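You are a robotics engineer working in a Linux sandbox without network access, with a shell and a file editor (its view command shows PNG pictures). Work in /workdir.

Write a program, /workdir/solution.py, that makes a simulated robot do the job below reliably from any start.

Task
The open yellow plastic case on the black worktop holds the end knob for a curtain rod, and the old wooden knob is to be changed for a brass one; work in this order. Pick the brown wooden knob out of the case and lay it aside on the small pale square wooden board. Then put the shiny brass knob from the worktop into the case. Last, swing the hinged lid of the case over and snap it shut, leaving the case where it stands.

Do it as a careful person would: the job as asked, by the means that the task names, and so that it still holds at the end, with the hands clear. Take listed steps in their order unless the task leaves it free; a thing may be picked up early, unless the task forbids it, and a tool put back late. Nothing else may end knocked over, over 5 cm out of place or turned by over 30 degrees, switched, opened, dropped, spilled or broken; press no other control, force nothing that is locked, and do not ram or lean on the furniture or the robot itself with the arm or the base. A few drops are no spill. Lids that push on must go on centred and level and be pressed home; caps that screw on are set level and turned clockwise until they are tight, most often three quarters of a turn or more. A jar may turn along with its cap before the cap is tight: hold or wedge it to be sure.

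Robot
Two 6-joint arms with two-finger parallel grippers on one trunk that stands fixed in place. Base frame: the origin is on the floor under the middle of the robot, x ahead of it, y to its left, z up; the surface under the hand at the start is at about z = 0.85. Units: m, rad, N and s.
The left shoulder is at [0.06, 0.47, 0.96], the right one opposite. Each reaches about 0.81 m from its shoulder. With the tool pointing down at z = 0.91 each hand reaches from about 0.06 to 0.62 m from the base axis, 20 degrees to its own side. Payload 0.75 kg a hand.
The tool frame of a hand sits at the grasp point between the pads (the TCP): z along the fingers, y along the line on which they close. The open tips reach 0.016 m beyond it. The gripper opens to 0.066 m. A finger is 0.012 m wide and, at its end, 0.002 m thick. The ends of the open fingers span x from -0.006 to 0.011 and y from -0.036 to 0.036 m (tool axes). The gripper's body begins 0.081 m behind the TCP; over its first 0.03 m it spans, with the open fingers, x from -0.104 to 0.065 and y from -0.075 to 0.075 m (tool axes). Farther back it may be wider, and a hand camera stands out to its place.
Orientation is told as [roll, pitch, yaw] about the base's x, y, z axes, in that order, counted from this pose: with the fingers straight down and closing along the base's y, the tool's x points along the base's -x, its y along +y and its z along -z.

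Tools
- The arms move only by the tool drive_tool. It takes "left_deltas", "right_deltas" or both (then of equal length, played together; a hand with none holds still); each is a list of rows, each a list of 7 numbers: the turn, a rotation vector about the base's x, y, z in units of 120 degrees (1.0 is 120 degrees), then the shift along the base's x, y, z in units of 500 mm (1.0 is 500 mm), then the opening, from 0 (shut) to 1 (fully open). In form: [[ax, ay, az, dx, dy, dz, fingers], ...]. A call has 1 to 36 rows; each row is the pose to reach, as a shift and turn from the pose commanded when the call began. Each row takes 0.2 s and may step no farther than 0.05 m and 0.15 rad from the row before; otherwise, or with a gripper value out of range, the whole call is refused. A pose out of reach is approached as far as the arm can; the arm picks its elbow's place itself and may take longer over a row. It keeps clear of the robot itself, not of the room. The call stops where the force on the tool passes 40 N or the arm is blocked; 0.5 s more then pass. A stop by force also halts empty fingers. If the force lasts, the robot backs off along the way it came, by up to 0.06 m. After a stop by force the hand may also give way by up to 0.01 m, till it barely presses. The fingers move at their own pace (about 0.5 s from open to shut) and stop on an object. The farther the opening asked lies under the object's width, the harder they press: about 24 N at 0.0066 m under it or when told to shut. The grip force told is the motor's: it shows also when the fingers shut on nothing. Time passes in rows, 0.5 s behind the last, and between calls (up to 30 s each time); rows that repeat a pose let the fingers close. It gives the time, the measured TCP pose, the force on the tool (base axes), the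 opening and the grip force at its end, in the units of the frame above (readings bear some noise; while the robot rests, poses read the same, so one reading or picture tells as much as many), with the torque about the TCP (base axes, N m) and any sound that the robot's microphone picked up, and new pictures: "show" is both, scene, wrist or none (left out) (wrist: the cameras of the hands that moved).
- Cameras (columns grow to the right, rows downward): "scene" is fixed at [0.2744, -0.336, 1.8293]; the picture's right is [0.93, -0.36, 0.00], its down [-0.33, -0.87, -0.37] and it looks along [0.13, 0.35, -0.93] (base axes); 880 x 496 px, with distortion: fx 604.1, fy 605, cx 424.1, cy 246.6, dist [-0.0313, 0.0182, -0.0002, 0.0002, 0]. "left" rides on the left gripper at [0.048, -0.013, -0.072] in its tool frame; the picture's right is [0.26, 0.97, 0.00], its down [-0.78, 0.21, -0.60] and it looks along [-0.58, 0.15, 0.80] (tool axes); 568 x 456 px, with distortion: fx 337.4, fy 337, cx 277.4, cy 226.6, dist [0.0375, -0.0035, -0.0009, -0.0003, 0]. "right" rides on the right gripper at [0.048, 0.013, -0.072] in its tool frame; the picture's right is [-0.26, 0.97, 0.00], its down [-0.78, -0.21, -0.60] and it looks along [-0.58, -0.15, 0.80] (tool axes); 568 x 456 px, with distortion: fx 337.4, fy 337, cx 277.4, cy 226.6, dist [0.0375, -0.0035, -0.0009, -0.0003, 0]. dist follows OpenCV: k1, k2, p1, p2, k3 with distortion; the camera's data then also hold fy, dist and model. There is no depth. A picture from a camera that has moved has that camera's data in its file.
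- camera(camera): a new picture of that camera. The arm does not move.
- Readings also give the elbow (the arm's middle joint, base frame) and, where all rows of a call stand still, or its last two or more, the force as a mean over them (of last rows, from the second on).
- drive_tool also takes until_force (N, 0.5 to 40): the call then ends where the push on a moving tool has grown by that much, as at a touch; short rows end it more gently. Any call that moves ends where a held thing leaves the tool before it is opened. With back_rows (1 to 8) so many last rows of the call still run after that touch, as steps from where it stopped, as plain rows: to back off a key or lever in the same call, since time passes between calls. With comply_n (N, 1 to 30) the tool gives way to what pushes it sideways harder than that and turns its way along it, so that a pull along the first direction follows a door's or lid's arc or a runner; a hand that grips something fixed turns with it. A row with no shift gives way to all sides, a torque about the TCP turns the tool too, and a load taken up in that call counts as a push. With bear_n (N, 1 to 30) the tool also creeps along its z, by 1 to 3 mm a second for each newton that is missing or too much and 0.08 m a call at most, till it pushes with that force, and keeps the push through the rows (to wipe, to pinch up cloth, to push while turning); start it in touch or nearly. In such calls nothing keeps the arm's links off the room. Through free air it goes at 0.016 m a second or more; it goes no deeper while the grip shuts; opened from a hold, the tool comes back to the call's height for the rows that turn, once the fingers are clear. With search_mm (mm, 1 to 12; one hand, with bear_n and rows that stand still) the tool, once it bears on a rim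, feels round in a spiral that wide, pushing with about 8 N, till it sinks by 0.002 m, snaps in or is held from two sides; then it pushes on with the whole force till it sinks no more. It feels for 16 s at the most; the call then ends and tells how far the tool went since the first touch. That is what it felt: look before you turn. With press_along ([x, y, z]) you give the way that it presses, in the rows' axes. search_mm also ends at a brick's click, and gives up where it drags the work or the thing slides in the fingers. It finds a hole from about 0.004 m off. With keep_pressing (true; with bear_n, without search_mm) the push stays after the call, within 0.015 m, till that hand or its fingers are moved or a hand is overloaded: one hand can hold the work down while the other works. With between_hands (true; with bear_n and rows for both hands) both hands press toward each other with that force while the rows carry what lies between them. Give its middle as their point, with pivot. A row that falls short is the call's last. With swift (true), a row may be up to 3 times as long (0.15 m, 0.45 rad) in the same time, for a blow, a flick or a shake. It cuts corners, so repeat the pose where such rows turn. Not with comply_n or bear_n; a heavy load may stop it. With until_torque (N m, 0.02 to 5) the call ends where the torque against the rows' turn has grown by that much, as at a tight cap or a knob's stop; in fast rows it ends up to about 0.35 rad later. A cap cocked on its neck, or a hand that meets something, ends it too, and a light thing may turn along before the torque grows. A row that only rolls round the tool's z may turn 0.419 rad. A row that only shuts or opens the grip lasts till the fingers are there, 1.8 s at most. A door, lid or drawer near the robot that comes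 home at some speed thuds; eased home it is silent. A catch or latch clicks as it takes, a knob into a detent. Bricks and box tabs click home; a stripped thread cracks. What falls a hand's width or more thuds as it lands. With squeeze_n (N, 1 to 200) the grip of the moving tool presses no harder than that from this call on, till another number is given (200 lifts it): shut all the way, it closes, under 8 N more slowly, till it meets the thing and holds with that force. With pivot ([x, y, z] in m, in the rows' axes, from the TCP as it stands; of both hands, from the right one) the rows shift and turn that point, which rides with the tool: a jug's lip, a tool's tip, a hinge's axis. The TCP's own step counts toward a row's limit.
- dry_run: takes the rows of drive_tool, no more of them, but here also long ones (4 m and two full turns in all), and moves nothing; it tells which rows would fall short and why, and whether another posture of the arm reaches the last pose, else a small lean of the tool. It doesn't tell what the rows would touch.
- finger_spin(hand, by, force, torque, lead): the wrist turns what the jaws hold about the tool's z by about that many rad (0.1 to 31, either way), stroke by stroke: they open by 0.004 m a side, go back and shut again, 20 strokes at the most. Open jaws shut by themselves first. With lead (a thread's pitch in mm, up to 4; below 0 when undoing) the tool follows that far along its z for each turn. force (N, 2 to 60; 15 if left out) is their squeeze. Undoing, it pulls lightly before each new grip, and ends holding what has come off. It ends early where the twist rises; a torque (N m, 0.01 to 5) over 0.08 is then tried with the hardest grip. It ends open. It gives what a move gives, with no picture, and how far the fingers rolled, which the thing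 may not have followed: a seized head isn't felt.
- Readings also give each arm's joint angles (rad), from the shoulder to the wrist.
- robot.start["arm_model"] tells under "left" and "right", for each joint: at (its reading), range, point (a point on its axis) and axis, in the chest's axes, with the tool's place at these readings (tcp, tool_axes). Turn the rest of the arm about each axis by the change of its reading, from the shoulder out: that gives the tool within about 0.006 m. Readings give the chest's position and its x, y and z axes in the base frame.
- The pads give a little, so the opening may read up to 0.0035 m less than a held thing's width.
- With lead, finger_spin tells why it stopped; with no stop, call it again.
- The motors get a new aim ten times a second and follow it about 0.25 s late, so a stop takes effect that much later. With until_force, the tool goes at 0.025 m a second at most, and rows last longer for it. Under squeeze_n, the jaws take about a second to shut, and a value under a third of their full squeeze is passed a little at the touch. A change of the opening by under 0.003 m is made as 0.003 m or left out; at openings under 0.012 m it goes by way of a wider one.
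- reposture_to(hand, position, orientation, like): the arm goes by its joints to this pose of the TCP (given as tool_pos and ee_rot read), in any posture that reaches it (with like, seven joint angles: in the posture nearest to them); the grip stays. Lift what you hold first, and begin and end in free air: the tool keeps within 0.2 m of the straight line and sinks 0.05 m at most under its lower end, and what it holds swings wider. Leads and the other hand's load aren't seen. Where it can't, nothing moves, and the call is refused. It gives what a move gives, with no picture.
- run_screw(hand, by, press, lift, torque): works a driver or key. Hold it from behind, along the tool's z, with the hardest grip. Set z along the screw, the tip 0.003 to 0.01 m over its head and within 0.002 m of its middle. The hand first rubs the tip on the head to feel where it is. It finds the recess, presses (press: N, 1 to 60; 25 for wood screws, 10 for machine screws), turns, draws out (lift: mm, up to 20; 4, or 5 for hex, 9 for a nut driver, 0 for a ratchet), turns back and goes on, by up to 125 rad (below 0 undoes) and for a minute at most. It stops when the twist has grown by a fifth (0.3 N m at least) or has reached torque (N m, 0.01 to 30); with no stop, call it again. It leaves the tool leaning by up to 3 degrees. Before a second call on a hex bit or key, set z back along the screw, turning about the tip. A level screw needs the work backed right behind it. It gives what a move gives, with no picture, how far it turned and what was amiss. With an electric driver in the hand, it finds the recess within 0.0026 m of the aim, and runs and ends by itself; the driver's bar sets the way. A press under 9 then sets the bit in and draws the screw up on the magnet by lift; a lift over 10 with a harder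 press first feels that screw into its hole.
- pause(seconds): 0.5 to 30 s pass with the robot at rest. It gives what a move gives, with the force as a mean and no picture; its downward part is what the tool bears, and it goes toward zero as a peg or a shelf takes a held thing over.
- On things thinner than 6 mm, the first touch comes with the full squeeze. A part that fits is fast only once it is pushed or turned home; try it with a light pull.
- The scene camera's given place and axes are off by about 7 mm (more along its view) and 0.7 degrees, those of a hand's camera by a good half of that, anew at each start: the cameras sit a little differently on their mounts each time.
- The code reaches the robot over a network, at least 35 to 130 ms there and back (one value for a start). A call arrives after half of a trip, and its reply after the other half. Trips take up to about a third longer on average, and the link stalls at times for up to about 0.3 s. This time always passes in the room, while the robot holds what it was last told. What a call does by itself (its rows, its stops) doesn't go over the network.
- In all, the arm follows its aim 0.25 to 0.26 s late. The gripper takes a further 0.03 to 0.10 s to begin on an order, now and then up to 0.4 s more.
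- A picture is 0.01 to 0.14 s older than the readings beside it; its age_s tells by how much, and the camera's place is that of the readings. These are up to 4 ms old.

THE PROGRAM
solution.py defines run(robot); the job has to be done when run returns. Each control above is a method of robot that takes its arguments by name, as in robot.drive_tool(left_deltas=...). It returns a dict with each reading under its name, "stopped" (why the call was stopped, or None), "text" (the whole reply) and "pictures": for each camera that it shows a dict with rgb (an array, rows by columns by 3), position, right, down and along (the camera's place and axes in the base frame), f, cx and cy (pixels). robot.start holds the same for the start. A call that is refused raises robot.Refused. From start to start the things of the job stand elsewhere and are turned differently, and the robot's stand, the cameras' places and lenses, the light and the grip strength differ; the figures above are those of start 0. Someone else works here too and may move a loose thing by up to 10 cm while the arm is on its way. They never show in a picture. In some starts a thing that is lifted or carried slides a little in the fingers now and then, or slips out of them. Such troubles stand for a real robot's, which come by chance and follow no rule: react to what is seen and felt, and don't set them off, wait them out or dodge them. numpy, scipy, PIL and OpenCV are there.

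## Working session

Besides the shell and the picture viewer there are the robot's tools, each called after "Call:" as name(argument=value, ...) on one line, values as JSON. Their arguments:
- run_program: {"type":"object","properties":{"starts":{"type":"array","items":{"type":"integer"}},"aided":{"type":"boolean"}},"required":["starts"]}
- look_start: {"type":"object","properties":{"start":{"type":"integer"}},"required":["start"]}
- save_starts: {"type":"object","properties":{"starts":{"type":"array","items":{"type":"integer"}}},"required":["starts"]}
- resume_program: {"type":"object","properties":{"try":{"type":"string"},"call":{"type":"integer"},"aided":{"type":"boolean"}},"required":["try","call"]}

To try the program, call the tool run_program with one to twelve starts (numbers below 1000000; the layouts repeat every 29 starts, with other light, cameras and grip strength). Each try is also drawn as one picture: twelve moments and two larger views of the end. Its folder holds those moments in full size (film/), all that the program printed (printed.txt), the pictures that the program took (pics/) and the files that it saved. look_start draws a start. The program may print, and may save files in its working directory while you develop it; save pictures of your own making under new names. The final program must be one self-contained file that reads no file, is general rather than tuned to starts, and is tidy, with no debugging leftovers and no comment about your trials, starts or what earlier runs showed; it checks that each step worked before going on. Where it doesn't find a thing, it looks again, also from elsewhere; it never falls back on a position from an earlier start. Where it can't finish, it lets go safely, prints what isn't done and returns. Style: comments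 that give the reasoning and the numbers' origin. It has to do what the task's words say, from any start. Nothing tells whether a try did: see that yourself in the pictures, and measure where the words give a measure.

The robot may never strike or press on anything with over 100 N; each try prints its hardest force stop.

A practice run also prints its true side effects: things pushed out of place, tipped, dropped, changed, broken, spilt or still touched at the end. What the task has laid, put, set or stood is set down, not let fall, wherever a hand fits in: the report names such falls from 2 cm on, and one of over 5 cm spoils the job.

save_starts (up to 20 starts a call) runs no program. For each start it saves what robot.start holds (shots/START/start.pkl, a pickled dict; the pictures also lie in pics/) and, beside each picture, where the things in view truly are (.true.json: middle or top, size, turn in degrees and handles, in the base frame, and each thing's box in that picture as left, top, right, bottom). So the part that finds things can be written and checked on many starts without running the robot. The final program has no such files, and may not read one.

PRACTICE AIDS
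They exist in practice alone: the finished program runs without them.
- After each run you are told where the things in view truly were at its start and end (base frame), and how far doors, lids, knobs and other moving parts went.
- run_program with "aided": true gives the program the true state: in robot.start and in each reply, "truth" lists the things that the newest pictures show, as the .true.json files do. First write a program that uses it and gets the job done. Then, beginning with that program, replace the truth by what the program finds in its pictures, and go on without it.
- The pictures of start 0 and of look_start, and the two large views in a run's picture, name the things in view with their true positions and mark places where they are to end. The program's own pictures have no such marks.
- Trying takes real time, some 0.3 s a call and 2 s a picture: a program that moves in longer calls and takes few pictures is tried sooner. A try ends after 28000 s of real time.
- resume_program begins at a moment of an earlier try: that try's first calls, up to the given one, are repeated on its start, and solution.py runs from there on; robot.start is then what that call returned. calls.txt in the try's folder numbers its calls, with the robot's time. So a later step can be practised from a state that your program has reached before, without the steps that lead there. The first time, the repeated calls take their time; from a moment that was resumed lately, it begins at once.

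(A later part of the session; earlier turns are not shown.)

```bash
cd /workdir; cat src/30_things.py src/50_plan.py
```

```text
# ---------------------------------------------------------------------------- the things
# Each thing is a few convex bodies, given by their corners. The sizes were measured by
# fitting these bodies to the outlines in close pictures. A pose is x, y, yaw; for the case
# there follows the angle of its lid, for a knob how far its axis leans from upright and
# the height above the worktop of what it rests on.

def block(xs, ys, zs):
    return np.array([[x, y, z] for x in xs for y in ys for z in zs], float)


def rounded(half, radius, *levels):
    """A body with a rounded rectangle for its plan; each level is (inset, height)."""
    angle = (np.arange(4)[:, None] + np.linspace(0, 1, 6)).ravel() * np.pi / 2
    corner = np.repeat([[1, 1], [-1, 1], [-1, -1], [1, -1]], 6, axis=0) * (np.array(half) - radius)
    outward = np.c_[np.cos(angle), np.sin(angle)]
    return np.vstack([np.c_[corner + (radius - inset) * outward, np.full(24, height)]
                      for inset, height in levels])


def lathe(*profile):
    """A round body from (radius, height) pairs."""
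    angle = np.arange(24) * np.pi / 12
    return np.vstack([np.c_[r * np.cos(angle), r * np.sin(angle), np.full(24, z)]
                      for r, z in profile])


def plan_distance(points, half, radius=0.0):
    """Signed distance from a rounded rectangle, seen from above."""
    q = np.abs(points[..., :2]) - (np.array(half) - radius)
    return np.linalg.norm(np.maximum(q, 0), axis=-1) + np.minimum(q.max(-1), 0) - radius


def prism_distance(sideways, upward):
    """Signed distance from a prism, out of those from its sides and from its ends."""
    outside = np.hypot(np.maximum(sideways, 0), np.maximum(upward, 0))
    return outside + np.minimum(np.maximum(sideways, upward), 0)


class Thing:
    def __init__(self, name):
        self.name = name
        self.pose = None            # None while it has not been found

    def to_world(self, points, pose=None):
        x, y, yaw = (self.pose if pose is None else pose)[:3]
        return np.asarray(points) @ turn(UP * yaw).T + [x, y, TABLE]

    def to_own(self, points):
        x, y, yaw = self.pose[:3]
        return (points - np.array([x, y, TABLE])) @ turn(UP * yaw)


class Board(Thing):
    HALF, SIZE, FLOOR = (0.065, 0.065), 0.13, 0.012
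    FACE = block([-0.065, 0.065], [-0.065, 0.065], [0.0115, FLOOR])     # its sides look dark

    def bodies(self, pose):
        return [self.to_world(self.FACE, pose)]

    def inset(self, point):
        """How far inside the edge a point lies, seen from above."""
        return -plan_distance(self.to_own(point), self.HALF)

    def distance(self, points):
        own = self.to_own(points)
        return prism_distance(plan_distance(own, self.HALF), own[..., 2] - self.FLOOR)


class Case(Thing):
    """Its own frame: x along the hinge, y toward it, the origin under the middle."""
    HALF, SIZE, CORNER = (0.105, 0.069), 0.17, 0.025
    FLOOR, RIM, TOP = 0.004, 0.0425, 0.0735
    HINGE = np.array([0.0, 0.071, 0.044])
    WIDE_OPEN = np.radians(105)
    BASE = [rounded(HALF, CORNER, (0.0, 0.0422), (0.0062, 0.0033), (0.0088, 0.0)),
            block([-0.0241, 0.0241], [-0.0721, -0.065], [0.0237, 0.0421])]          # the catch
    LID = [rounded(HALF, CORNER, (0.0002, 0.0444), (0.0041, 0.0686), (0.0131, TOP)),
           block([-0.0339, 0.0339], [-0.0743, -0.069], [0.047, 0.0542])]            # its tab

    def swung(self, points, angle):
        """Where points of the shut lid are when it is open by `angle`."""
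        return (points - self.HINGE) @ turn([-angle, 0.0, 0.0]).T + self.HINGE

    def bodies(self, pose):
        lid = [self.swung(body, pose[3]) for body in self.LID]
        return [self.to_world(body, pose) for body in self.BASE + lid]

    def inset(self, point):
        return -plan_distance(self.to_own(point), self.HALF, self.CORNER)

    def lid_distance(self, points, angle):
        """From the lid, a shell 30 mm deep; its skin is taken as 6 mm thick to be safe."""
        own = self.swung(self.to_own(points), -angle)
        height = own[..., 2] - self.HINGE[2]
        side = plan_distance(own, self.HALF, self.CORNER) + np.clip(height, 0, 0.03) / 6
        return np.maximum(prism_distance(side, np.abs(height - 0.015) - 0.015),
                          np.minimum(-side, 0.03 - height) - 0.006)

    def wall_distance(self, points, keep=None):
        """From the walls, which are 3 mm thick and lean out by 1 in 6.

        For points that have to `keep` "in" or "out", all that lies beyond a wall is solid.
        """
        own = self.to_own(points)
        below_rim = self.RIM - own[..., 2]
        outside = plan_distance(own, self.HALF, self.CORNER) + np.maximum(below_rim, 0) / 6
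        inside = -outside - 0.003
        return prism_distance({"in": inside, "out": outside, None: np.maximum(inside, outside)}[keep],
                              -below_rim)

    def distance(self, points):
        return np.minimum(self.wall_distance(points), self.lid_distance(points, self.pose[3]))


class Knob(Thing):
    """A foot, a neck and a head; the pose is that of the middle of the head."""
    RADIUS, SIZE, HEAD = 0.0148, 0.03, 0.021
    BODIES = [lathe((0.011, 0.0), (0.011, 0.0014), (0.0063, 0.0046)),
              lathe((0.0063, 0.0046), (0.0063, 0.013)),
              lathe((0.0063, 0.013), (RADIUS, 0.0198), (0.0138, 0.0249), (0.001, 0.028))]
    CORNERS = np.vstack(BODIES)
    # It can rest on its foot, on the rims of foot and head, or on the slope of its top.
    RESTS = np.radians([0.0, 78.5, 167.0])

    def leaning(self, points, pose):
        """Points of the upright knob, in the world."""
        lean = turn([0.0, pose[3], 0.0])
        lowest = ((self.CORNERS - UP * self.HEAD) @ lean[2]).min()
        return self.to_world((points - UP * self.HEAD) @ lean.T + UP * (pose[4] - lowest), pose)

    def bodies(self, pose):
        return [self.leaning(body, pose) for body in self.BODIES]

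    def head(self):
        return self.leaning(UP * self.HEAD, self.pose)

    def lies(self):
        return np.sin(self.pose[3]) > 0.7

    def distance(self, points):
        return np.linalg.norm(points - self.leaning(UP * 0.015, self.pose), axis=-1) - 0.018


class Room:
    """What is known of the worktop."""
    # Other things are known only as patches in a map with 5 mm cells.
    MAP_CORNER, MAP_CELL, MAP_SIZE = np.array([0.1, -0.7]), 0.005, (160, 280)

    def __init__(self):
        self.case, self.board = Case("yellow case"), Board("pale board")
        self.wood, self.brass = Knob("wooden knob"), Knob("brass knob")
        self.clutter = np.full(self.MAP_SIZE, 1.0)      # distance from the nearest patch

    def known(self):
        return [t for t in (self.case, self.board, self.wood, self.brass) if t.pose is not None]

    def floor_at(self, xy):
        """Height above the worktop of what a knob at xy would rest on."""
        for thing in self.case, self.board:
            if thing.pose is not None and thing.inset(np.r_[xy[:2], TABLE]) > 0:
                return thing.FLOOR
        return 0.0

    def clearance(self, points, but=()):
        """Least distance from the known things, over the last axis of the points."""
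        distances = [t.distance(points).min(-1) for t in self.known() if t not in but]
        return np.min(distances + [np.ones(points.shape[:-2])], axis=0)

    def clutter_distance(self, points):
        """Heights cannot be seen; small tools lying on a bench are about 4 cm high."""
        cell = ((points[..., :2] - self.MAP_CORNER) / self.MAP_CELL).round().astype(int)
        cell = np.clip(cell, 0, np.array(self.MAP_SIZE) - 1)
        return prism_distance(self.clutter[cell[..., 0], cell[..., 1]], points[..., 2] - TABLE - 0.04)


# ------------------------------------------------------------------------------ planning
# Every choice is the cheapest of many tries. Costs are scaled so that 1 is a small
# drawback, 5 a tight squeeze and inf what cannot be done.

# Where the middle of a knob's head is held, in the tool frame: in the middle of the pads'
# width, and near enough to the tips that these stay 9 mm or more above the knob's foot.
HOLD = np.array([0.0035, 0.0, 0.006])
FINGERTIP = np.array([0.004, 0.0, 0.016])
STAND_OFF = 0.11                    # a grasp is approached along the fingers from this far
LIFT = 0.075                        # a carry begins and ends this far back along the fingers
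OPENINGS = (0.066, 0.054, 0.044, 0.038)
HEADINGS = np.radians(np.arange(-100, 101, 10))         # counted from straight out
# At more than 60 degrees the camera, on the underside of the hand, meets the worktop.
TILTS = np.radians([0, 10, 20, 26, 32, 36, 40, 44, 48, 52, 56, 60])
# A knob gripped askew leans by as much; it rights itself from up to 30 degrees.
ROLLS = np.radians([0, -15, 15])
SLANTS = [(tilt, roll) for tilt in TILTS for roll in ROLLS]
LEVEL = [(tilt, 0.0) for tilt in TILTS]
STOPOVER = 5.0                      # the cost of a second carry and of gripping once more

# A place is a spot in the own frame of the thing it is `on`, so it moves with that thing.
Place = namedtuple("Place", "cost on spot")
Grip = namedtuple("Grip", "cost arm heading slant opening place")


def cost_of(option):
    return option[0]


@lru_cache(maxsize=None)
def finger_points(opening):
    """Points along the fingers' edges, in the tool frame, measured in pictures from the side."""
    z = np.r_[np.linspace(0.016, -0.056, 13), -0.068, -0.081]
    levels = [-0.081, -0.055, -0.02, 0.006, 0.016]
    front = np.interp(z, levels, [-0.03, -0.025, -0.014, -0.006, -0.001])
    back = np.interp(z, levels, [0.03, 0.027, 0.017, 0.011, 0.01])
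    thickness = np.interp(z, levels, [0.03, 0.024, 0.017, 0.0065, 0.002])
    finger = np.vstack([np.c_[x, opening / 2 + part * thickness, z]
                        for x in (front, back) for part in (0, 1)])
    return np.vstack([finger, finger * [1, -1, 1]])


@lru_cache(maxsize=None)
def body_points(side):
    """Points over the rest of the hand: the rails, the camera, the bracket and the wrist."""
    rails = block(np.linspace(-0.03, 0.03, 5), np.linspace(-0.075, 0.075, 13), [-0.081, -0.11])
    place, axes = camera_mount(side)
    camera = block([-0.01, 0.0, 0.01], [-0.01, 0.0, 0.01], [-0.02, -0.01, 0.0]) @ axes.T + place
    bracket = block(np.linspace(-0.104, -0.04, 5), [-0.025, 0.0, 0.025], [-0.096, -0.113, -0.13])
    wrist = lathe(*[(0.04, level) for level in np.linspace(-0.13, -0.23, 6)])[::3]
    return np.vstack([rails, camera, bracket, wrist])


def hand_points(arm, opening):
    return np.vstack([finger_points(opening), body_points(arm.side)])


def carried(points, tcps, axes):
    """Points of the tool frame in the world, for each of a row of poses."""
    return tcps[:, None] + points @ np.swapaxes(axes, -1, -2)


def shortfall(value, wanted):
    """0 where there is enough of something, 1 where there is none."""
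    return np.maximum(1 - value / wanted, 0) ** 2


def strain(arm, room, tcps, axes):
    """How awkward a row of poses is for the arm, with its elbow up."""
    fingers = axes[..., 2]
    shoulder = arm.shoulder + arm.shift
    span = tcps - arm.hand_length * fingers - shoulder          # from shoulder to wrist
    reach = np.linalg.norm(span, axis=1, keepdims=True)
    spare = arm.upper_arm + arm.forearm - reach.max()
    # Folded more, the elbow is at its stop, and over the shoulder the arm would spin round.
    if spare < 0.004 or reach.min() < 0.22 or np.linalg.norm(span[:, :2], axis=1).min() < 0.14:
        return np.inf
    out = span / reach
    along = (arm.upper_arm ** 2 - arm.forearm ** 2 + reach ** 2) / (2 * reach)
    lift = unit(UP - out * out[:, 2:]) * np.sqrt(arm.upper_arm ** 2 - along ** 2)
    forearm = span - (out * along + lift)
    bend = np.arccos((unit(forearm) * fingers).sum(1))
    wrist_axis = unit(np.cross(forearm, fingers))
    forearm_roll = np.arccos(np.clip((wrist_axis * unit(np.cross(UP, out))).sum(1), -1, 1))
    hand_roll = np.arccos(np.clip((wrist_axis * axes[..., 1]).sum(1), -1, 1))
    # With a straight wrist the two rolls line up and swing wildly. The bend's stop is at
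    # 2.2 rad and those of the rolls at 3.05 rad. The forearm is 4 cm in radius.
    middle = (shoulder + span)[:, None] - np.linspace(0, 0.6, 7)[:, None] * forearm[:, None]
    free = room.clearance(middle).min() - 0.04
    if (bend.min() < 0.25 or bend.max() > 2.19 or forearm_roll.max() > 2.4
            or hand_roll.max() > 2.75 or free < 0.008):
        return np.inf
    # Near full stretch, friction in the shoulder makes small moves go astray.
    return 7 * shortfall(spare, 0.045) + 4 * shortfall(bend.min(), 0.8) + 6 * shortfall(free, 0.035)


def attitudes(arm, point, slants=LEVEL):
    """All (cost, heading, slant) worth trying; upright fingers and a calm wrist are best."""
    outward = np.arctan2(*(point - arm.shoulder)[1::-1])
    return [(0.8 * tilt ** 2 + 0.15 * aside ** 2 + 8 * abs(roll), outward + aside, (tilt, roll))
            for aside in HEADINGS for tilt, roll in slants]


def grip_costs(arm, room, knob, head, axes):
    """Cost, for each opening, of taking the knob or letting it go with its head at `head`."""
    never = np.full(len(OPENINGS), np.inf)
    backs = np.r_[np.arange(0, 0.05, 0.008), 0.06, 0.075, 0.09, STAND_OFF][:, None] * axes[:, 2]
    tcps = head - axes @ HOLD - backs
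    cost = strain(arm, room, tcps, axes)
    if cost == np.inf:
        return never
    # To a hand that works on the board, the board is a floor and not an obstacle.
    floor = room.floor_at(head)
    but = [knob, room.board] if floor == Board.FLOOR else [knob]
    body = carried(body_points(arm.side), tcps, axes)
    free = min(room.clearance(body, but).min(), body[..., 2].min() - TABLE - floor + 0.004)
    # The knob leaves along the fingers, too; it may already stand close to a wall.
    load = knob.leaning(Knob.CORNERS[::3], knob.pose) - knob.head() + head - backs[:, None]
    load_free = room.clearance(load, but)
    if free < 0.003 or load_free.min() < min(load_free[0], 0.002) - 0.002:
        return never
    cost += 6 * shortfall(free, 0.022) + 2 * shortfall(load_free[3:].min(), 0.015)
    costs = []
    for opening in OPENINGS:
        points = finger_points(opening)
        fingers = carried(points, tcps, axes)
        wall = room.case.wall_distance(fingers, "in" if floor == Case.FLOOR else "out")
        free = min(room.clearance(fingers, but + [room.case]).min(),
                   room.case.lid_distance(fingers, room.case.pose[3]).min())
        # The tips must get past a wall. The wedges behind them may brush it at a pinch:
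        # that only slides the light case, or the knob in it, by a few millimetres.
        tips = wall[:, points[:, 2] > 0.012].min()
        costs.append(np.inf if free < 0.002 or tips < 0.002 or wall.min() < -0.006 else
                     5 * shortfall(min(free, wall.min()), 0.018) + 40 * (FULL_OPENING - opening)
                     + 2 * shortfall(room.clutter_distance(np.hstack([fingers, body])).min() + 0.01, 0.04))
    return cost + np.array(costs)


def head_at(room, knob, place):
    """Where the knob's head is when it rests on a place."""
    point = place.on.to_world(place.spot)
    return np.r_[point[:2], knob.head()[2] - knob.pose[4] + room.floor_at(point)]


def grip_pose(room, knob, grip, back=0.0):
    axes = attitude(grip.heading, *grip.slant)
    return head_at(room, knob, grip.place) - axes @ HOLD - back * axes[:, 2], axes


def present_cost(room, knob, grip):
    """The cost of a grip that was planned earlier, with things where they are now."""
    costs = grip_costs(grip.arm, room, knob, head_at(room, knob, grip.place),
                       attitude(grip.heading, *grip.slant))
    return costs[OPENINGS.index(grip.opening)]


def grips(arms, room, knob, places, slants):
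    """The grips that can be made at the places, each with its best opening, cheapest first."""
    found = []
    for arm, place in product(arms, places):
        head = head_at(room, knob, place)
        for bias, heading, slant in attitudes(arm, head, slants):
            if place.on is knob and knob.lies():
                # A lying knob squirts out unless the pads meet it across or along its axis.
                skew = heading - knob.pose[2]
                bias += 4 * np.sin(2 * skew) ** 2 + np.sin(skew) ** 2
            costs = grip_costs(arm, room, knob, head, attitude(heading, *slant))
            if costs.min() < np.inf:
                found.append(Grip(place.cost + bias + costs.min(), arm, heading, slant,
                                  OPENINGS[costs.argmin()], place))
    return sorted(found, key=cost_of)


def route(arm, room, start, goal, load=None):
    """(cost, waypoints) between two poses: straight, over the case or round its near end.

    With a knob in the hand a low way is better, for the knob may slip.
    """
    points = hand_points(arm, arm.opening if load is None else 2 * Knob.RADIUS)
    if load is not None:
        points = np.vstack([points, (Knob.CORNERS[::5] - UP * Knob.HEAD) @ start[1] + HOLD])
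    detours = []
    if room.case.pose is not None:
        detours = list(room.case.to_world(block([-0.16, -0.2], [0.0, 0.08, 0.16], [0.0])))
    halfway = turn(turn_between(start[1], goal[1]) / 2) @ start[1]
    options = []
    for height in TABLE + np.array([0.26, 0.22, 0.18, 0.15, 0.12, 0.1, 0.08]):
        # The hand rises and sinks halfway between the vertical and the line of its fingers.
        ends = [(p + (UP - axes[:, 2]) * max(height - p[2], 0) / (1 - axes[2, 2]), axes)
                for p, axes in (start, goal)]
        level = (ends[0][0][2] + ends[1][0][2]) / 2
        for middle in [[]] + [[(np.r_[spot[:2], level], halfway)] for spot in detours]:
            way = [pose for pose in (ends[0], *middle, ends[1])
                   if min(np.linalg.norm(pose[0] - end[0]) for end in (start, goal)) > 0.003]
            options.append((way_cost(arm, room, [start, *way, goal], points, load), [*way, goal]))
    return min(options, key=cost_of)


def way_cost(arm, room, way, points, load):
    tcps, axes = [], []
    for (p, facing), (q, to) in zip(way, way[1:]):
        swing = turn_between(facing, to)
        steps = int(max(np.linalg.norm(q - p) / 0.015, np.linalg.norm(swing) / 0.1)) + 1
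        parts = np.arange(1, steps + 1)[:, None] / steps
        tcps.append(p + parts * (q - p))
        axes.append(turn(parts * swing) @ facing)
    tcps, axes = np.vstack(tcps), np.vstack(axes)
    cost = strain(arm, room, tcps, axes)
    if cost == np.inf:
        return cost
    hand = carried(points, tcps, axes)
    free = np.minimum(room.clearance(hand, [load]), hand[..., 2].min(1) - TABLE)
    # The ends are given; the way between them is to be no tighter than they are.
    if free.min() < min(free[0], free[-1], 0.014) - 0.002:
        return np.inf
    # The arm strays from a long move by up to 15 mm, so twice that is kept clear.
    return (cost + shortfall(free, 0.035).sum() + 0.03 * len(tcps)
            + 0.3 * shortfall(room.clutter_distance(hand).min(1), 0.04).sum()
            + (0 if load is None else 10 * (tcps[:, 2].max() - TABLE)))


def places_on(goal):
    """The middle of the board; that of the case or, for want of reach, a spot nearer by."""
    toward = goal.to_own(goal.to_world(ORIGIN) - [1.0, 0.0, 0.0])
    offsets = (0.0, 0.02, 0.035) if isinstance(goal, Case) else (0.0, 0.015)
    return [Place(30 * offset, goal, toward * offset) for offset in offsets]


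def stopovers(room, knob):
    """Free places on the worktop round the near half of the case, which both hands reach."""
    spots = np.vstack([block([-0.18], np.linspace(-0.1, 0.2, 6), [0.0]),
                       block([-0.1], [-0.14, 0.22], [0.0])])
    return [Place(0.0, room.case, spot) for spot, point in zip(spots, room.case.to_world(spots))
            if room.clearance(point[None], [knob]) > 0.05 and room.clutter_distance(point) > 0.04
            and np.linalg.norm(knob.head() - point) > 0.05]


def pairs(takes, puts):
    """(cost, take, put), cheapest first; with the same tilt at both ends a knob stays upright."""
    return sorted(((take.cost + put.cost + 0.3 * abs(take.heading - put.heading), take, put)
                   for take, put in product(takes, puts)
                   if take.arm is put.arm and take.slant[0] == put.slant[0]), key=cost_of)


def cheapest_carry(room, knob, takes, puts, start=None):
    """(cost, take, put) with the way between them counted in, from `start` if under way."""
    best, tried = (np.inf, None, None), Counter()
    for cost, take, put in pairs(takes, puts):
        # No way costs less than 1.5. Grips that are alike mostly fail alike, so few are tried.
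        kind = take.arm, take.slant[0], put.place.spot.tobytes()
        if cost + 1.5 > best[0] or sum(tried.values()) == 40:
            break
        if tried[kind] < 3:
            tried[kind] += 1
            cost += route(take.arm, room, start or grip_pose(room, knob, take, LIFT),
                          grip_pose(room, knob, put, LIFT), knob)[0]
            best = min(best, (cost, take, put), key=cost_of)
    return best


def plan_transfer(arms, room, knob, goal):
    """The best (cost, take, put) toward the goal.

    Where no one grip has the room and the reach at both ends, the knob is first set down on
    the worktop and gripped anew.
    """
    takes = grips(arms, room, knob, [Place(0.0, knob, ORIGIN)], SLANTS)
    puts = grips(arms, room, knob, places_on(goal), LEVEL)
    best = cheapest_carry(room, knob, takes, puts)
    if takes and puts and best[0] > takes[0].cost + puts[0].cost + STOPOVER + 3:
        halts = []
        for place in stopovers(room, knob):
            there = grips(arms, room, knob, [place], LEVEL)
            onward = min(pairs(there, puts), key=cost_of, default=[np.inf])[0] + STOPOVER
            halts += [grip._replace(cost=grip.cost + onward) for grip in there if onward < np.inf]
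        best = min(best, cheapest_carry(room, knob, takes, halts), key=cost_of)
    return best
```

```bash
cd /workdir; cat src/40_vision.py; cat dev/wrap.py dev/sub.py dev/lg.py
```

```text
# -------------------------------------------------------------------------------- seeing
# A colour is the logarithms of green, red/green and green/blue, counted from the worktop's
# own, so that neither shadows nor a camera's tint change the two hues. Measured hues:
# case (0.16, 0.45 to 1.2), wood (0.26, 0.35), brass (0.2, 0.6), board (0.06, 0.06).

def log_colours(rgb):
    red, green, blue = np.moveaxis(np.log(rgb + 6), -1, 0)
    return np.stack([green, red - green, green - blue], -1)


def ramp(value, low, high):
    return np.clip((value - low) / (high - low), 0, 1)


def likeness(thing, colours):
    """0 to 1: how well the colours suit the thing."""
    _, red, yellow = np.moveaxis(colours, -1, 0)
    if isinstance(thing, Board):
        return ramp(np.abs(red - 0.06), 0.14, 0.08) * ramp(np.abs(yellow - 0.06), 0.3, 0.18)
    if isinstance(thing, Case):
        return ramp(yellow, 0.2, 0.4) * ramp(red - 0.4 * yellow, 0.06, 0.0)
    if thing.name.startswith("wood"):
        return ramp(red, 0.08, 0.16) * ramp(red - 0.3 * yellow, -0.03, 0.05) * ramp(red - 0.3 * yellow, 0.4, 0.3)
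    return ramp(yellow, 0.12, 0.3) * ramp(red, 0.0, 0.08) * ramp(red - 0.5 * yellow, 0.08, 0.0)


def border(thing, inside, outside):
    """0 to 1: how well two colours suit the two sides of the thing's outline."""
    step = inside - outside
    if isinstance(thing, Board):
        contrast = ramp(step[..., 0], 0.1, 0.4)
    elif isinstance(thing, Case):
        contrast = ramp(step[..., 2], 0.05, 0.25) * (1 - 0.7 * likeness(thing, outside))
    else:
        # Brass mirrors the yellow case, so any change counts that is above the grain in shadow.
        contrast = ramp(np.linalg.norm(step / [0.15, 0.15, 0.4], axis=-1), 0.4, 1.1)
    return contrast * likeness(thing, inside)


def silhouette(body, eye):
    """The edges that bound a convex body as seen from the eye, as pairs of corner numbers.

    They run so that the cross product of the two lines of sight points out of the body.
    """
    hull = ConvexHull(body)
    facing = hull.equations @ np.r_[eye, 1] > 0
    face, opposite = np.nonzero(facing[:, None] & ~facing[hull.neighbors])
    edges = np.c_[hull.simplices[face, opposite - 1], hull.simplices[face, opposite - 2]]
    inward = edge_planes(body, edges, eye) @ (body.mean(0) - eye) > 0
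    return np.where(inward[:, None], edges[:, ::-1], edges)


def edge_planes(corners, edges, eye):
    return unit(np.cross(corners[edges[:, 0]] - eye, corners[edges[:, 1]] - eye))


def outline(bodies, eye, spacing, margin=1e-5):
    """Points `spacing` rad apart on the common outline of some bodies, and the edge of each.

    Slits between the bodies that are narrower than `margin` rad do not count.
    """
    rims = [silhouette(body, eye) for body in bodies]
    planes = [edge_planes(body, rim, eye) for body, rim in zip(bodies, rims)]
    firsts = np.cumsum([0] + [len(body) for body in bodies])
    edges = np.vstack([rim + first for rim, first in zip(rims, firsts)])
    ends = np.vstack(bodies)[edges] - eye
    spans = np.linalg.norm(unit(ends[:, 0]) - unit(ends[:, 1]), axis=1)
    along = np.interp(np.arange(spacing / 2, spans.sum(), spacing),
                      np.r_[0, np.cumsum(spans)], np.arange(len(spans) + 1))
    which, part = along.astype(int), along % 1
    # Even steps in the picture are longer toward the far end of an edge.
    weights = np.c_[1 - part, part] / np.linalg.norm(ends[which], axis=-1)
    sights = (ends[which] * weights[..., None]).sum(1) / weights.sum(1, keepdims=True)
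    probes = unit(sights) + np.multiply.outer([1e-5, margin], np.vstack(planes)[which])
    covered = np.any([(probes @ normals.T < 0).all(-1).any(0) for normals in planes], axis=0)
    return eye + sights[~covered], edges[which][~covered]


# What a picture has told so far. The `state` is the camera's error and then, each in its
# slot, the poses of the things found; the doubt left in it is a table of independent `moves`
# of one standard deviation. Of the latest thing's outline, `samples` points should be
# visible, and `support` is the share of them that was found.
Fit = namedtuple("Fit", "state moves slots support samples")


class View:
    """A picture and where it was taken from.

    An `error` is what that place is wrong by: a shift, and a turn about the pivot.
    """

    def __init__(self, picture, grey):
        self.picture = picture
        self.rgb = cv2.GaussianBlur(picture["rgb"].astype(np.float32), (0, 0), 1.0)
        self.grey, self.focus = grey, picture["f"]
        self.eye = self.pivot = np.array(picture["position"])
        self.axes = squared_up(np.c_[picture["right"], picture["down"], picture["along"]])
        # The fixed camera defines the frame; only its height shows, in the size of things.
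        self.doubt = np.array([0.0, 0.0, 0.008, 0.0, 0.0, 0.0])
        self.clear = np.zeros(self.rgb.shape[:2], np.uint8)         # 1 where the room is seen
        self.clear[2:-2, 2:-2] = 1

    def place(self, error):
        spin = turn(error[3:])
        return self.pivot + error[:3] + spin @ (self.eye - self.pivot), spin @ self.axes

    def pixels(self, sights):
        """Where lines of sight, in the camera's axes, meet the picture; far off if behind it."""
        k1, k2, p1, p2, k3 = self.picture["dist"]
        x, y = np.moveaxis(sights[..., :2] / np.maximum(sights[..., 2:], 1e-4), -1, 0)
        square = np.minimum(x * x + y * y, 2.0)
        radial = 1 + square * (k1 + square * (k2 + square * k3))
        x, y = (x * radial + p1 * 2 * x * y + p2 * (square + 2 * np.minimum(x * x, 2.0)),
                y * radial + p2 * 2 * x * y + p1 * (square + 2 * np.minimum(y * y, 2.0)))
        return np.stack([self.picture["cx"] + self.focus * x, self.picture["cy"] + self.picture["fy"] * y], -1)

    def project(self, points, error):
        eye, axes = self.place(error)
        return self.pixels((points - eye) @ axes)

    def sample(self, pixels):
        """The RGB values at a table of pixels, and whether the room is seen there."""
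        where = np.clip(pixels, -10, 2000).astype(np.float32)
        return (cv2.remap(self.rgb, where, None, cv2.INTER_LINEAR),
                cv2.remap(self.clear, where, None, cv2.INTER_NEAREST) > 0)

    def colours(self, rgb):
        return log_colours(rgb) - self.grey

    def worktop(self, error, height, step):
        """A grid over the worktop in reach at some height, and where the picture shows it."""
        x, y = np.meshgrid(np.arange(0.2, 0.8, step), np.arange(-0.6, 0.6, step), indexing="ij")
        points = np.stack([x, y, np.full_like(x, TABLE + height)], -1)
        return points, self.project(points, error)

    def worktop_colour(self):
        """Most of the worktop is bare, so the most colourful quarter is left out."""
        rgb, seen = self.sample(self.worktop(np.zeros(6), 0.0, 0.01)[1])
        colours = log_colours(rgb[seen])
        hues = colours[:, 1:].sum(1)
        return np.median(colours[hues < np.percentile(hues, 75)], axis=0)

    def blank_out(self, body, margin):
        """Mark what a convex body hides, and `margin` pixels round it, as not seen."""
        points, _ = outline([body], self.eye, 0.02)
        sights = (points - self.eye) @ self.axes
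        ahead = sights[:, 2] > 0.2 * np.linalg.norm(sights, axis=1)
        if ahead.any():
            hull = cv2.convexHull(self.pixels(sights[ahead]).round().astype(np.int32))
            cv2.fillConvexPoly(self.clear, hull, 0)
            cv2.polylines(self.clear, [hull], True, 0, 2 * margin + 1)

    def find_edges(self, thing, pose, error, reach, cover):
        """Search across the thing's expected outline, `reach` pixels either way, for its border.

        Returns, for every point of the outline that should be visible, its edge, the line of
        sight to the best border there, and how good that is.
        """
        eye, axes = self.place(error)
        bodies = thing.bodies(pose)
        size = thing.SIZE / np.linalg.norm(bodies[0].mean(0) - eye)
        points, edges = outline(bodies, eye, np.clip(size / 20, 2 / self.focus, 8 / self.focus),
                                min(size / 15, 6 / self.focus))
        if cover is not None and len(points):
            path = points[:, None] + unit(eye - points)[:, None] * np.arange(0.004, 0.2, 0.003)[:, None]
            free = cover.distance(path).min(1) > 0.0005
            points, edges = points[free], edges[free]
        if not len(points):
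            return edges, points, np.zeros(0)
        step = max(reach / 12, 0.5)
        wide, narrow = int(2.5 / step) + 1, int(0.6 / step) + 1
        offsets = np.arange(-round(reach / step) - wide, round(reach / step) + wide + 1) * step
        outward = edge_planes(np.vstack(bodies), edges, eye)
        sights = (unit(points - eye)[:, None] + outward[:, None] * offsets[:, None] / self.focus) @ axes
        rgb, seen = self.sample(self.pixels(sights))
        colours, at = self.colours(rgb), np.arange(wide, len(offsets) - wide)
        seen = seen[:, at - wide] & seen[:, at + wide]
        quality = border(thing, colours[:, at - wide], colours[:, at + wide]) * seen
        sharpness = np.linalg.norm(rgb[:, at - narrow] - rgb[:, at + narrow], axis=-1)
        best = (quality * np.sqrt(sharpness) / (1 + (offsets[at] / reach) ** 2)).argmax(1)
        rows = np.flatnonzero(seen[:, len(at) // 2])
        if not len(rows):
            return edges[rows], points[rows], np.zeros(0)
        sights, across = unit(sights[rows, at[best[rows]]]), outward[rows] @ axes
        # An edge that merely crosses the outline changes as much along it as across it.
        ways = np.stack([across, np.cross(sights, across)], 1) * 1.5 / self.focus
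        change = np.linalg.norm(np.subtract(*(self.sample(self.pixels(sights[:, None] + side * ways))[0]
                                              for side in (1, -1))), axis=-1)
        return edges[rows], sights, quality[rows, best[rows]] * ramp(change[:, 1] / (change[:, 0] + 0.1), 1.0, 0.4)

    def fit(self, known, thing, guess, doubt, reaches, cover=None):
        """Add a thing to a fit: adjust its pose, and the camera's error, to the picture.

        The search narrows from one of the `reaches` to the next.
        """
        prior = state = np.r_[known.state, guess]
        slot = slice(len(known.state), len(state))
        moves = block_diag(known.moves, np.diag(doubt))
        moves = moves[moves.any(1)]
        strayed = np.zeros(len(moves))

        def gaps(state):
            eye, axes = self.place(state[:6])
            planes = edge_planes(np.vstack(thing.bodies(state[slot])), edges, eye)
            return (planes @ axes * sights).sum(1) * self.focus

        for reach in reaches:
            edges, sights, quality = self.find_edges(thing, state[slot], state[:6], reach, cover)
            gap, change = gaps(state), np.zeros(len(moves))
            slopes = np.array([gaps(state + 0.01 * move) - gap for move in moves]).T / 0.01
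            # Least squares that heeds a point the less the worse it fits. Neighbouring points
            # err together, so each is trusted to 2 pixels only, or to a third of the reach.
            for scale in reach / np.array([1.0, 2.0, 3.0, 4.0, 4.0]):
                weights = quality / (1 + ((gap + slopes @ change) / scale) ** 2) ** 2 / max(2.0, reach / 3) ** 2
                precision = slopes.T * weights @ slopes + np.eye(len(moves))
                change = -np.linalg.solve(precision, slopes.T * weights @ gap + strayed)
            strayed = strayed + change
            state = prior + strayed @ moves
        support = (quality * np.exp(-(gaps(state) / 1.5) ** 2)).sum() / max(len(quality), 1)
        return Fit(state, np.linalg.solve(np.linalg.cholesky(precision), moves),
                   {**known.slots, thing: slot}, support, len(quality))


class HandView(View):
    """A hand camera's picture; its error is that of the hand's pose as last estimated."""
    # The edge of a finger as its camera sees it: along the back, over the tip, down the pad.
    FINGER_EDGE = np.array([[0.0166, 0.0167, -0.02], [0.0095, 0.00025, 0.0164],
                            [-0.0006, 0.0, 0.0157], [-0.017, 0.0044, -0.03]])
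    KNUCKLE = block([0.0, 0.031], [0.0, 0.026], [-0.08, -0.047])

    def __init__(self, picture, grey, arm):
        super().__init__(picture, grey)
        self.arm, self.width = arm, float(arm.read("width"))
        # The readings are off by 2 to 6 degrees and about a centimetre.
        self.doubt = np.repeat([0.008, 0.045], 3)

    def mount(self, offset):
        """Put the camera where it is, `offset` from its designed place, and blank out the hand."""
        arm = self.arm
        self.pivot, tool = arm.pose()
        self.eye = self.pivot + arm.twist @ (self.eye - arm.read_pose()[0]) + tool @ offset
        self.axes = arm.twist @ self.axes
        finger = finger_points(0.0)
        for body, side in product([finger[:len(finger) // 2], self.KNUCKLE], [1, -1]):
            self.blank_out(self.pivot + (body + [0.0, self.width / 2, 0.0]) * [1, side, 1] @ tool.T, 3)
        if arm.holds():
            held = lathe((0.014, -0.024), (0.02, -0.008), (0.02, 0.008), (0.012, 0.014))
            self.blank_out(self.pivot + tool @ HOLD + held, 3)

    def finger_contrast(self, offsets, reach):
        """For each offset of the camera, how much darker than their surroundings the fingers are."""
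        place, axes = camera_mount(self.arm.side)
        parts = np.r_[np.linspace(0.02, 0.98, 20), np.linspace(1.15, 1.85, 8), np.linspace(2.02, 2.98, 20)]
        edge = np.array([np.interp(np.r_[parts, parts + 0.001], range(4), c) for c in self.FINGER_EDGE.T]).T
        brightness = np.log(self.rgb.mean(2) + 8)
        total = 0.0
        for side in 1, -1:
            points, further = np.split((edge + [0.0, self.width / 2, 0.0]) * [1, side, 1] - place, 2)
            outward = side * unit(self.pixels(further @ axes) - self.pixels(points @ axes))[:, ::-1] * [-1, 1]
            pixels = self.pixels((points - offsets[:, None]) @ axes)
            outside, inside = (cv2.remap(brightness, (pixels + way * outward).astype(np.float32), None,
                                         cv2.INTER_LINEAR, borderMode=cv2.BORDER_REPLICATE)
                               for way in (reach, -reach))
            total += np.clip(outside - inside, -0.1, 0.3).mean(1)
        return total


def mount_offset(views):
    """How far a hand's camera sits from its designed place: up to 12 mm, to 0.3 mm."""
    best = ORIGIN
    for steps, reach in (np.arange(-12, 13) * 0.001, 2.5), (np.arange(-5, 6) * 0.0003, 1.5):
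        offsets = best + block(steps, steps, steps)
        best = offsets[sum(view.finger_contrast(offsets, reach) for view in views).argmax()]
    return best


class Eyes:
    """Keeps the room, and each arm's idea of where its hand is, in step with the pictures."""
    COARSE, FINE = (40, 20, 10, 5, 3), (12, 6, 3, 3)

    def __init__(self, robot, room, arms):
        self.robot, self.room = robot, room
        pictures = robot.start["pictures"]
        self.greys = {name: View(picture, ORIGIN).worktop_colour() for name, picture in pictures.items()}
        self.finger_views = {arm: [HandView(pictures[arm.side], ORIGIN, arm)] for arm in arms}
        self.mounts, self.shoulders = {}, [arm.shoulder[:2] for arm in arms]
        self.mistaken = []          # (thing, place) where a hand's camera found nothing

    def view(self, arm):
        name = "scene" if arm is None else arm.side
        picture = self.robot.camera(camera=name)["pictures"][name]
        if arm is None:
            return View(picture, self.greys[name])
        view, views = HandView(picture, self.greys[name], arm), self.finger_views[arm]
        # The dark fingers show poorly against the worktop, so a few backgrounds are pooled.
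        if arm not in self.mounts or len(views) < 5 and view.width > 0.03:
            views += [view] * (view.width > 0.03)
            self.mounts[arm] = mount_offset(views)
        view.mount(self.mounts[arm])
        return view

    def doubt_in(self, thing, pose, shift, lid=0.03):
        """How unsure a pose is, given the doubt in its place."""
        if isinstance(thing, Knob):
            lying = np.sin(pose[3]) > 0.7
            return np.array([shift, shift, 0.3 * lying, 0.05 * lying, 0.0])
        return np.array([shift, shift, 5 * shift, lid][:len(pose)])

    def holds_up(self, fit, thing):
        """Whether a fit is borne out.

        Sheen can wipe out half of the case's outline. A far knob has only 30 samples, and
        specks of that size fit by chance along up to 0.7 of it; a near one, up to 0.5.
        """
        if fit is None or fit.samples < 15:
            return False
        return fit.support > (np.interp(fit.samples, [35, 60], [0.72, 0.53]) if isinstance(thing, Knob) else 0.42)

    def look(self, arm, thing):
        """Look for a thing with a hand's camera, or with the fixed one if `arm` is None."""
        view, room = self.view(arm), self.room
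        known = Fit(np.zeros(6), np.diag(view.doubt), {}, 0.0, 0)
        # The big things come first: they tell the camera's error, and where knobs can rest.
        for big in room.case, room.board:
            fit = None if big.pose is None else view.fit(
                known, big, big.pose, self.doubt_in(big, big.pose, 0.003 if arm else 0.015), self.COARSE)
            support = fit.support if self.holds_up(fit, big) else 0.0
            if support < 0.75 and (big is thing or arm is None):
                # It may have moved; but to be believed elsewhere, it has to fit clearly better.
                other = self.search_big(view, known, big)
                if self.holds_up(other, big) and other.support > max(support + 0.15, 0.65):
                    fit = other
            log('    fit', big.name, fit and (round(float(fit.support), 2), fit.samples))
            if self.holds_up(fit, big):
                known, big.pose = fit, fit.state[fit.slots[big]]
        if isinstance(thing, Knob):
            fit = self.search_knob(view, known, thing, arm)
            log('    fit', thing.name, fit and (round(float(fit.support), 2), fit.samples))
            if self.holds_up(fit, thing):
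                known = fit
            elif arm is not None and thing.pose is not None:
                self.mistaken.append((thing, thing.pose[:2].copy()))
        self.adopt(arm, view, known)
        log('  look', arm and arm.side, thing.name, thing in known.slots)
        return thing in known.slots

    def follow(self, arm, knob):
        """Look again at a knob that the hand is closing in on.

        From so near, the sheen on the lid passes for its edge, so the knob alone has to tell
        where the hand is; over a few centimetres the hand's twist changes by a degree or so.
        """
        view = self.view(arm)
        fit = view.fit(Fit(np.zeros(6), np.diag(np.repeat([0.006, 0.012], 3)), {}, 0.0, 0), knob, knob.pose,
                       self.doubt_in(knob, knob.pose, 0.001), self.COARSE[1:], self.room.case)
        log('    fit', knob.name, fit and (round(float(fit.support), 2), fit.samples))
        if fit.support < 0.62 or not self.holds_up(fit, knob):
            return self.look(arm, knob)
        self.adopt(arm, view, fit)
        log('  look', arm.side, 'follow')
        return True

    def adopt(self, arm, view, fit):
        for thing, slot in fit.slots.items():
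            thing.pose = fit.state[slot]
        error = fit.state[:6]
        if arm is None:
            self.map_clutter(view, error)
        else:
            arm.shift, arm.twist = arm.shift + error[:3], turn(error[3:]) @ arm.twist

    def search_big(self, view, known, thing):
        """Try the case or the board, at every yaw, on each patch of its colour and size."""
        points, pixels = view.worktop(known.state[:6], 0.05 if thing is self.room.case else thing.FLOOR, 0.004)
        rgb, seen = view.sample(pixels)
        colours = view.colours(rgb)
        # Both are three times as light as the worktop, whose sheen makes it 1.7 times at most.
        patches = seen & (likeness(thing, colours) > 0.5) & (colours[..., 0] > np.log(1.9))
        count, labels = cv2.connectedComponents(cv2.erode(patches.astype(np.uint8), np.ones((3, 3))))
        if thing is self.room.board:
            turns = [[yaw] for yaw in np.radians([0, 30, 60])]
        elif thing.pose is None:
            turns = [[yaw, Case.WIDE_OPEN] for yaw in np.radians(np.arange(0, 360, 30))]
        else:
            turns = [[thing.pose[2] + yaw, lid] for yaw in (0.0, -0.5, 0.5) for lid in (0.0, 1.0, Case.WIDE_OPEN)]
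        fits = []
        for patch in (points[labels == label] for label in range(1, count)):
            if 0.25 < len(patch) * 0.004 ** 2 / thing.SIZE ** 2 < 4:
                for rest in turns:
                    middle = np.vstack(thing.bodies(np.r_[0.0, 0.0, rest])).mean(0)
                    pose = np.r_[(patch.mean(0) - middle)[:2], rest]
                    fits.append(view.fit(known, thing, pose, self.doubt_in(thing, pose, 0.05, 0.3), self.COARSE))
        return max(fits, key=lambda fit: fit.support ** 2 * fit.samples, default=None)

    def knob_spots(self, view, knob, error):
        """The places, best first, where a blob of the knob's colour and size stands out."""
        points, pixels = view.worktop(error, 0.018, 0.003)
        radius = view.focus * Knob.RADIUS / np.linalg.norm(points - view.place(error)[0], axis=-1)
        rgb, seen = view.sample(pixels)
        rows = seen & (likeness(knob, view.colours(rgb)) > 0.3)
        if not rows.any():
            return []
        angles = np.arange(12) * np.pi / 6
        ring = radius[rows, None, None] * np.c_[np.cos(angles), np.sin(angles)]
        inside, _ = view.sample(pixels[rows, None] + 0.45 * ring)
        outside, seen = view.sample(pixels[rows, None] + 1.6 * ring)
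        score = np.zeros(rows.shape, np.float32)
        score[rows] = np.where(seen, border(knob, view.colours(inside), view.colours(outside)), 0.5).mean(1)
        score = cv2.GaussianBlur(score, (0, 0), 1.0)
        peaks = (score > 0.2) & (score == cv2.dilate(score, np.ones((9, 9))))
        return list(points[peaks][np.argsort(-score[peaks]), :2])

    def search_knob(self, view, known, knob, arm):
        """Fit the knob where it is expected and wherever it may be, in each way it can rest."""
        room = self.room
        expected = (room.case.pose if knob.pose is None else knob.pose)[:2]
        taken = [other.pose[:2] for other in (room.wood, room.brass) if other is not knob and other.pose is not None]
        if arm is None:
            taken += [place for thing, place in self.mistaken if thing is knob]

        def possible(spot):
            # The wooden knob starts in the case, and no knob out of the arms' reach.
            if knob is room.wood and knob.pose is None:
                return room.floor_at(spot) == Case.FLOOR
            return (all(np.linalg.norm(spot - place) > 0.02 for place in taken)
                    and min(np.linalg.norm(spot - shoulder) for shoulder in self.shoulders) < 0.72)

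        def rated(guess):
            pose = np.r_[guess, room.floor_at(guess)]
            fit = view.fit(known, knob, pose, self.doubt_in(knob, pose, 0.02),
                           self.FINE if arm else (4, 3, 2), room.case)
            # Upright is by far the likeliest, and other rests have more freedom to fit by chance.
            fit = fit._replace(support=fit.support - 0.08 * (pose[3] != upright))
            return fit.support * self.holds_up(fit, knob) - 0.5 * np.linalg.norm(pose[:2] - expected), fit

        upright, lying, upended = Knob.RESTS
        spots = list(filter(possible, self.knob_spots(view, knob, known.state[:6])))[:6]
        fits = [rated(np.r_[spot, 0.0, upright]) for spot in spots]
        if knob.pose is not None and possible(expected):
            fits.append(rated(knob.pose[:4]))
            # Brass before the yellow case makes no blob, so it is also sought close by.
            if arm and max(map(cost_of, fits)) < 0.75:
                steps = [-0.01, 0.0, 0.01]
                fits += [rated(np.r_[expected + step[:2], 0.0, upright]) for step in block(steps, steps, [0.0])]
        # From afar, only a knob that has been seen standing is taken to have fallen.
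        if max(map(cost_of, fits), default=0.0) < 0.75 and (arm or knob.pose is not None):
            rests = [(yaw, lying) for yaw in np.radians(np.arange(0, 360, 45))] + [(0.0, upended), (np.pi, upended)]
            # A blob's middle is not the head of a lying knob, but 7 mm toward its foot.
            fits += [rated(np.r_[spot + 0.007 * np.sin(lean) * np.array([np.cos(yaw), np.sin(yaw)]), yaw, lean])
                     for spot in spots[:3] for yaw, lean in rests]
        return max(fits, key=cost_of, default=(0.0, None))[1]

    def map_clutter(self, view, error):
        """Map whatever is lighter or more colourful than the worktop and is not a known thing."""
        room = self.room
        for thing in room.known():
            view.blank_out(np.vstack(thing.bodies(thing.pose)), 6)
        cells = np.stack(np.indices(room.MAP_SIZE), -1) * room.MAP_CELL + room.MAP_CORNER
        rgb, seen = view.sample(view.project(np.dstack([cells, np.full(room.MAP_SIZE, TABLE + 0.015)]), error))
        colours = view.colours(rgb)
        odd = seen & ((colours[..., 0] > 0.6) | (np.linalg.norm(colours[..., 1:], axis=-1) > 0.2))
        odd = cv2.morphologyEx(odd.astype(np.uint8), cv2.MORPH_OPEN, np.ones((2, 2)))
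        room.clutter = np.minimum(cv2.distanceTransform(1 - odd, cv2.DIST_L2, 3) * room.MAP_CELL, 1.0)


import pickle as _pk, time as _tm
_run = run
_LOG = []
class _Rec:
    def __init__(s, r): s._r = r; s.start = r.start; s.Refused = r.Refused; s.t = 0; _LOG.append(('start', None, r.start))
    def __getattr__(s, n):
        f = getattr(s._r, n)
        def g(**k):
            o = f(**k); _LOG.append((n, k, o)); s.t = o.get('time', s.t)
            if o.get('stopped') or o.get('heard'): log('  !!', o.get('stopped'), o.get('heard'))
            for l in o.get('text', '').split('\n'):
                if 'out of reach' in l: log('  !!', l)
            return o
        return g
def log(*a):
    np.set_printoptions(suppress=True, linewidth=200, precision=3)
    a = [round(float(x), 4) if isinstance(x, (float, np.floating)) or (isinstance(x, np.ndarray) and x.ndim == 0) else x for x in a]
    _TXT.append(' '.join(str(x) for x in ['%d %.0fs' % (len(_LOG) - 1, _R[0].t), *a]))
_TXT = []; _R = []; _V = {}
_adopt = Eyes.adopt
def _ad(self, arm, view, fit):
    _V[len(_LOG) - 1] = dict(cam=arm.side if arm else 'scene', eye=view.eye, axes=view.axes, pivot=view.pivot, clear=np.packbits(view.clear), state=fit.state.copy(), slots={t.name: s for t, s in fit.slots.items()})
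    _adopt(self, arm, view, fit)
Eyes.adopt = _ad
def run(robot):
    _R.append(_Rec(robot)); t = _tm.process_time()
    try: _run(_R[0])
    finally:
        log('cpu', _tm.process_time() - t)
        open('log.txt', 'w').write('\n'.join(_TXT) + '\n')
        _pk.dump(_V, open('views.pkl', 'wb'))
        _pk.dump(_LOG, open('log.pkl', 'wb'))
def sub(f,*prs):
    f='/workdir/'+f; s=open(f).read()
    for a,b in prs:
        assert a in s,(f,a)
        s=s.replace(a,b)
    open(f,'w').write(s)
def between(f,a,b,new):
    f='/workdir/'+f; s=open(f).read(); i=s.index(a); j=s.index(b,i) if b else len(s)
    open(f,'w').write(s[:i]+new+s[j:])
import sys,re
for d in sys.argv[1:]:
    out=[];fit=''
    for l in open(f'/workdir/runs/{d}/log.txt'):
        l=re.sub(r' +',' ',l.strip()).replace('[ ','[').replace(' ]',']').replace(' knob','')
        m=re.match(r'\d+ \d+s fit (\w\w).*?(None|\(([\d.]+), (\d+)\))$',l)
        if m:
            if m[4] and int(m[4])>0: fit+=f' {m[1]} {m[3]}/{m[4]}'
            continue
        if ' look ' in l: out.append(l.replace('look ','').replace('True','').replace('None','scene')+fit); fit=''; continue
        if ' down ' in l and ' down ' in out[-1]: out[-1]+=' |'+' '.join('%.0f'%(float(x)*1e3) for x in l.split()[3:]); continue
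        if ' pressing ' in l and ' pressing ' in out[-1]: out[-1]=l; continue
        if re.search(r's (pick|over|low) ',l): out[-1]+=' > '+' '.join(l.split()[2:]).replace('pick wooden ','').replace('pick brass ','').replace('True ',''); continue
        out.append(l)
    print('==',d); print('\n'.join(out))
```

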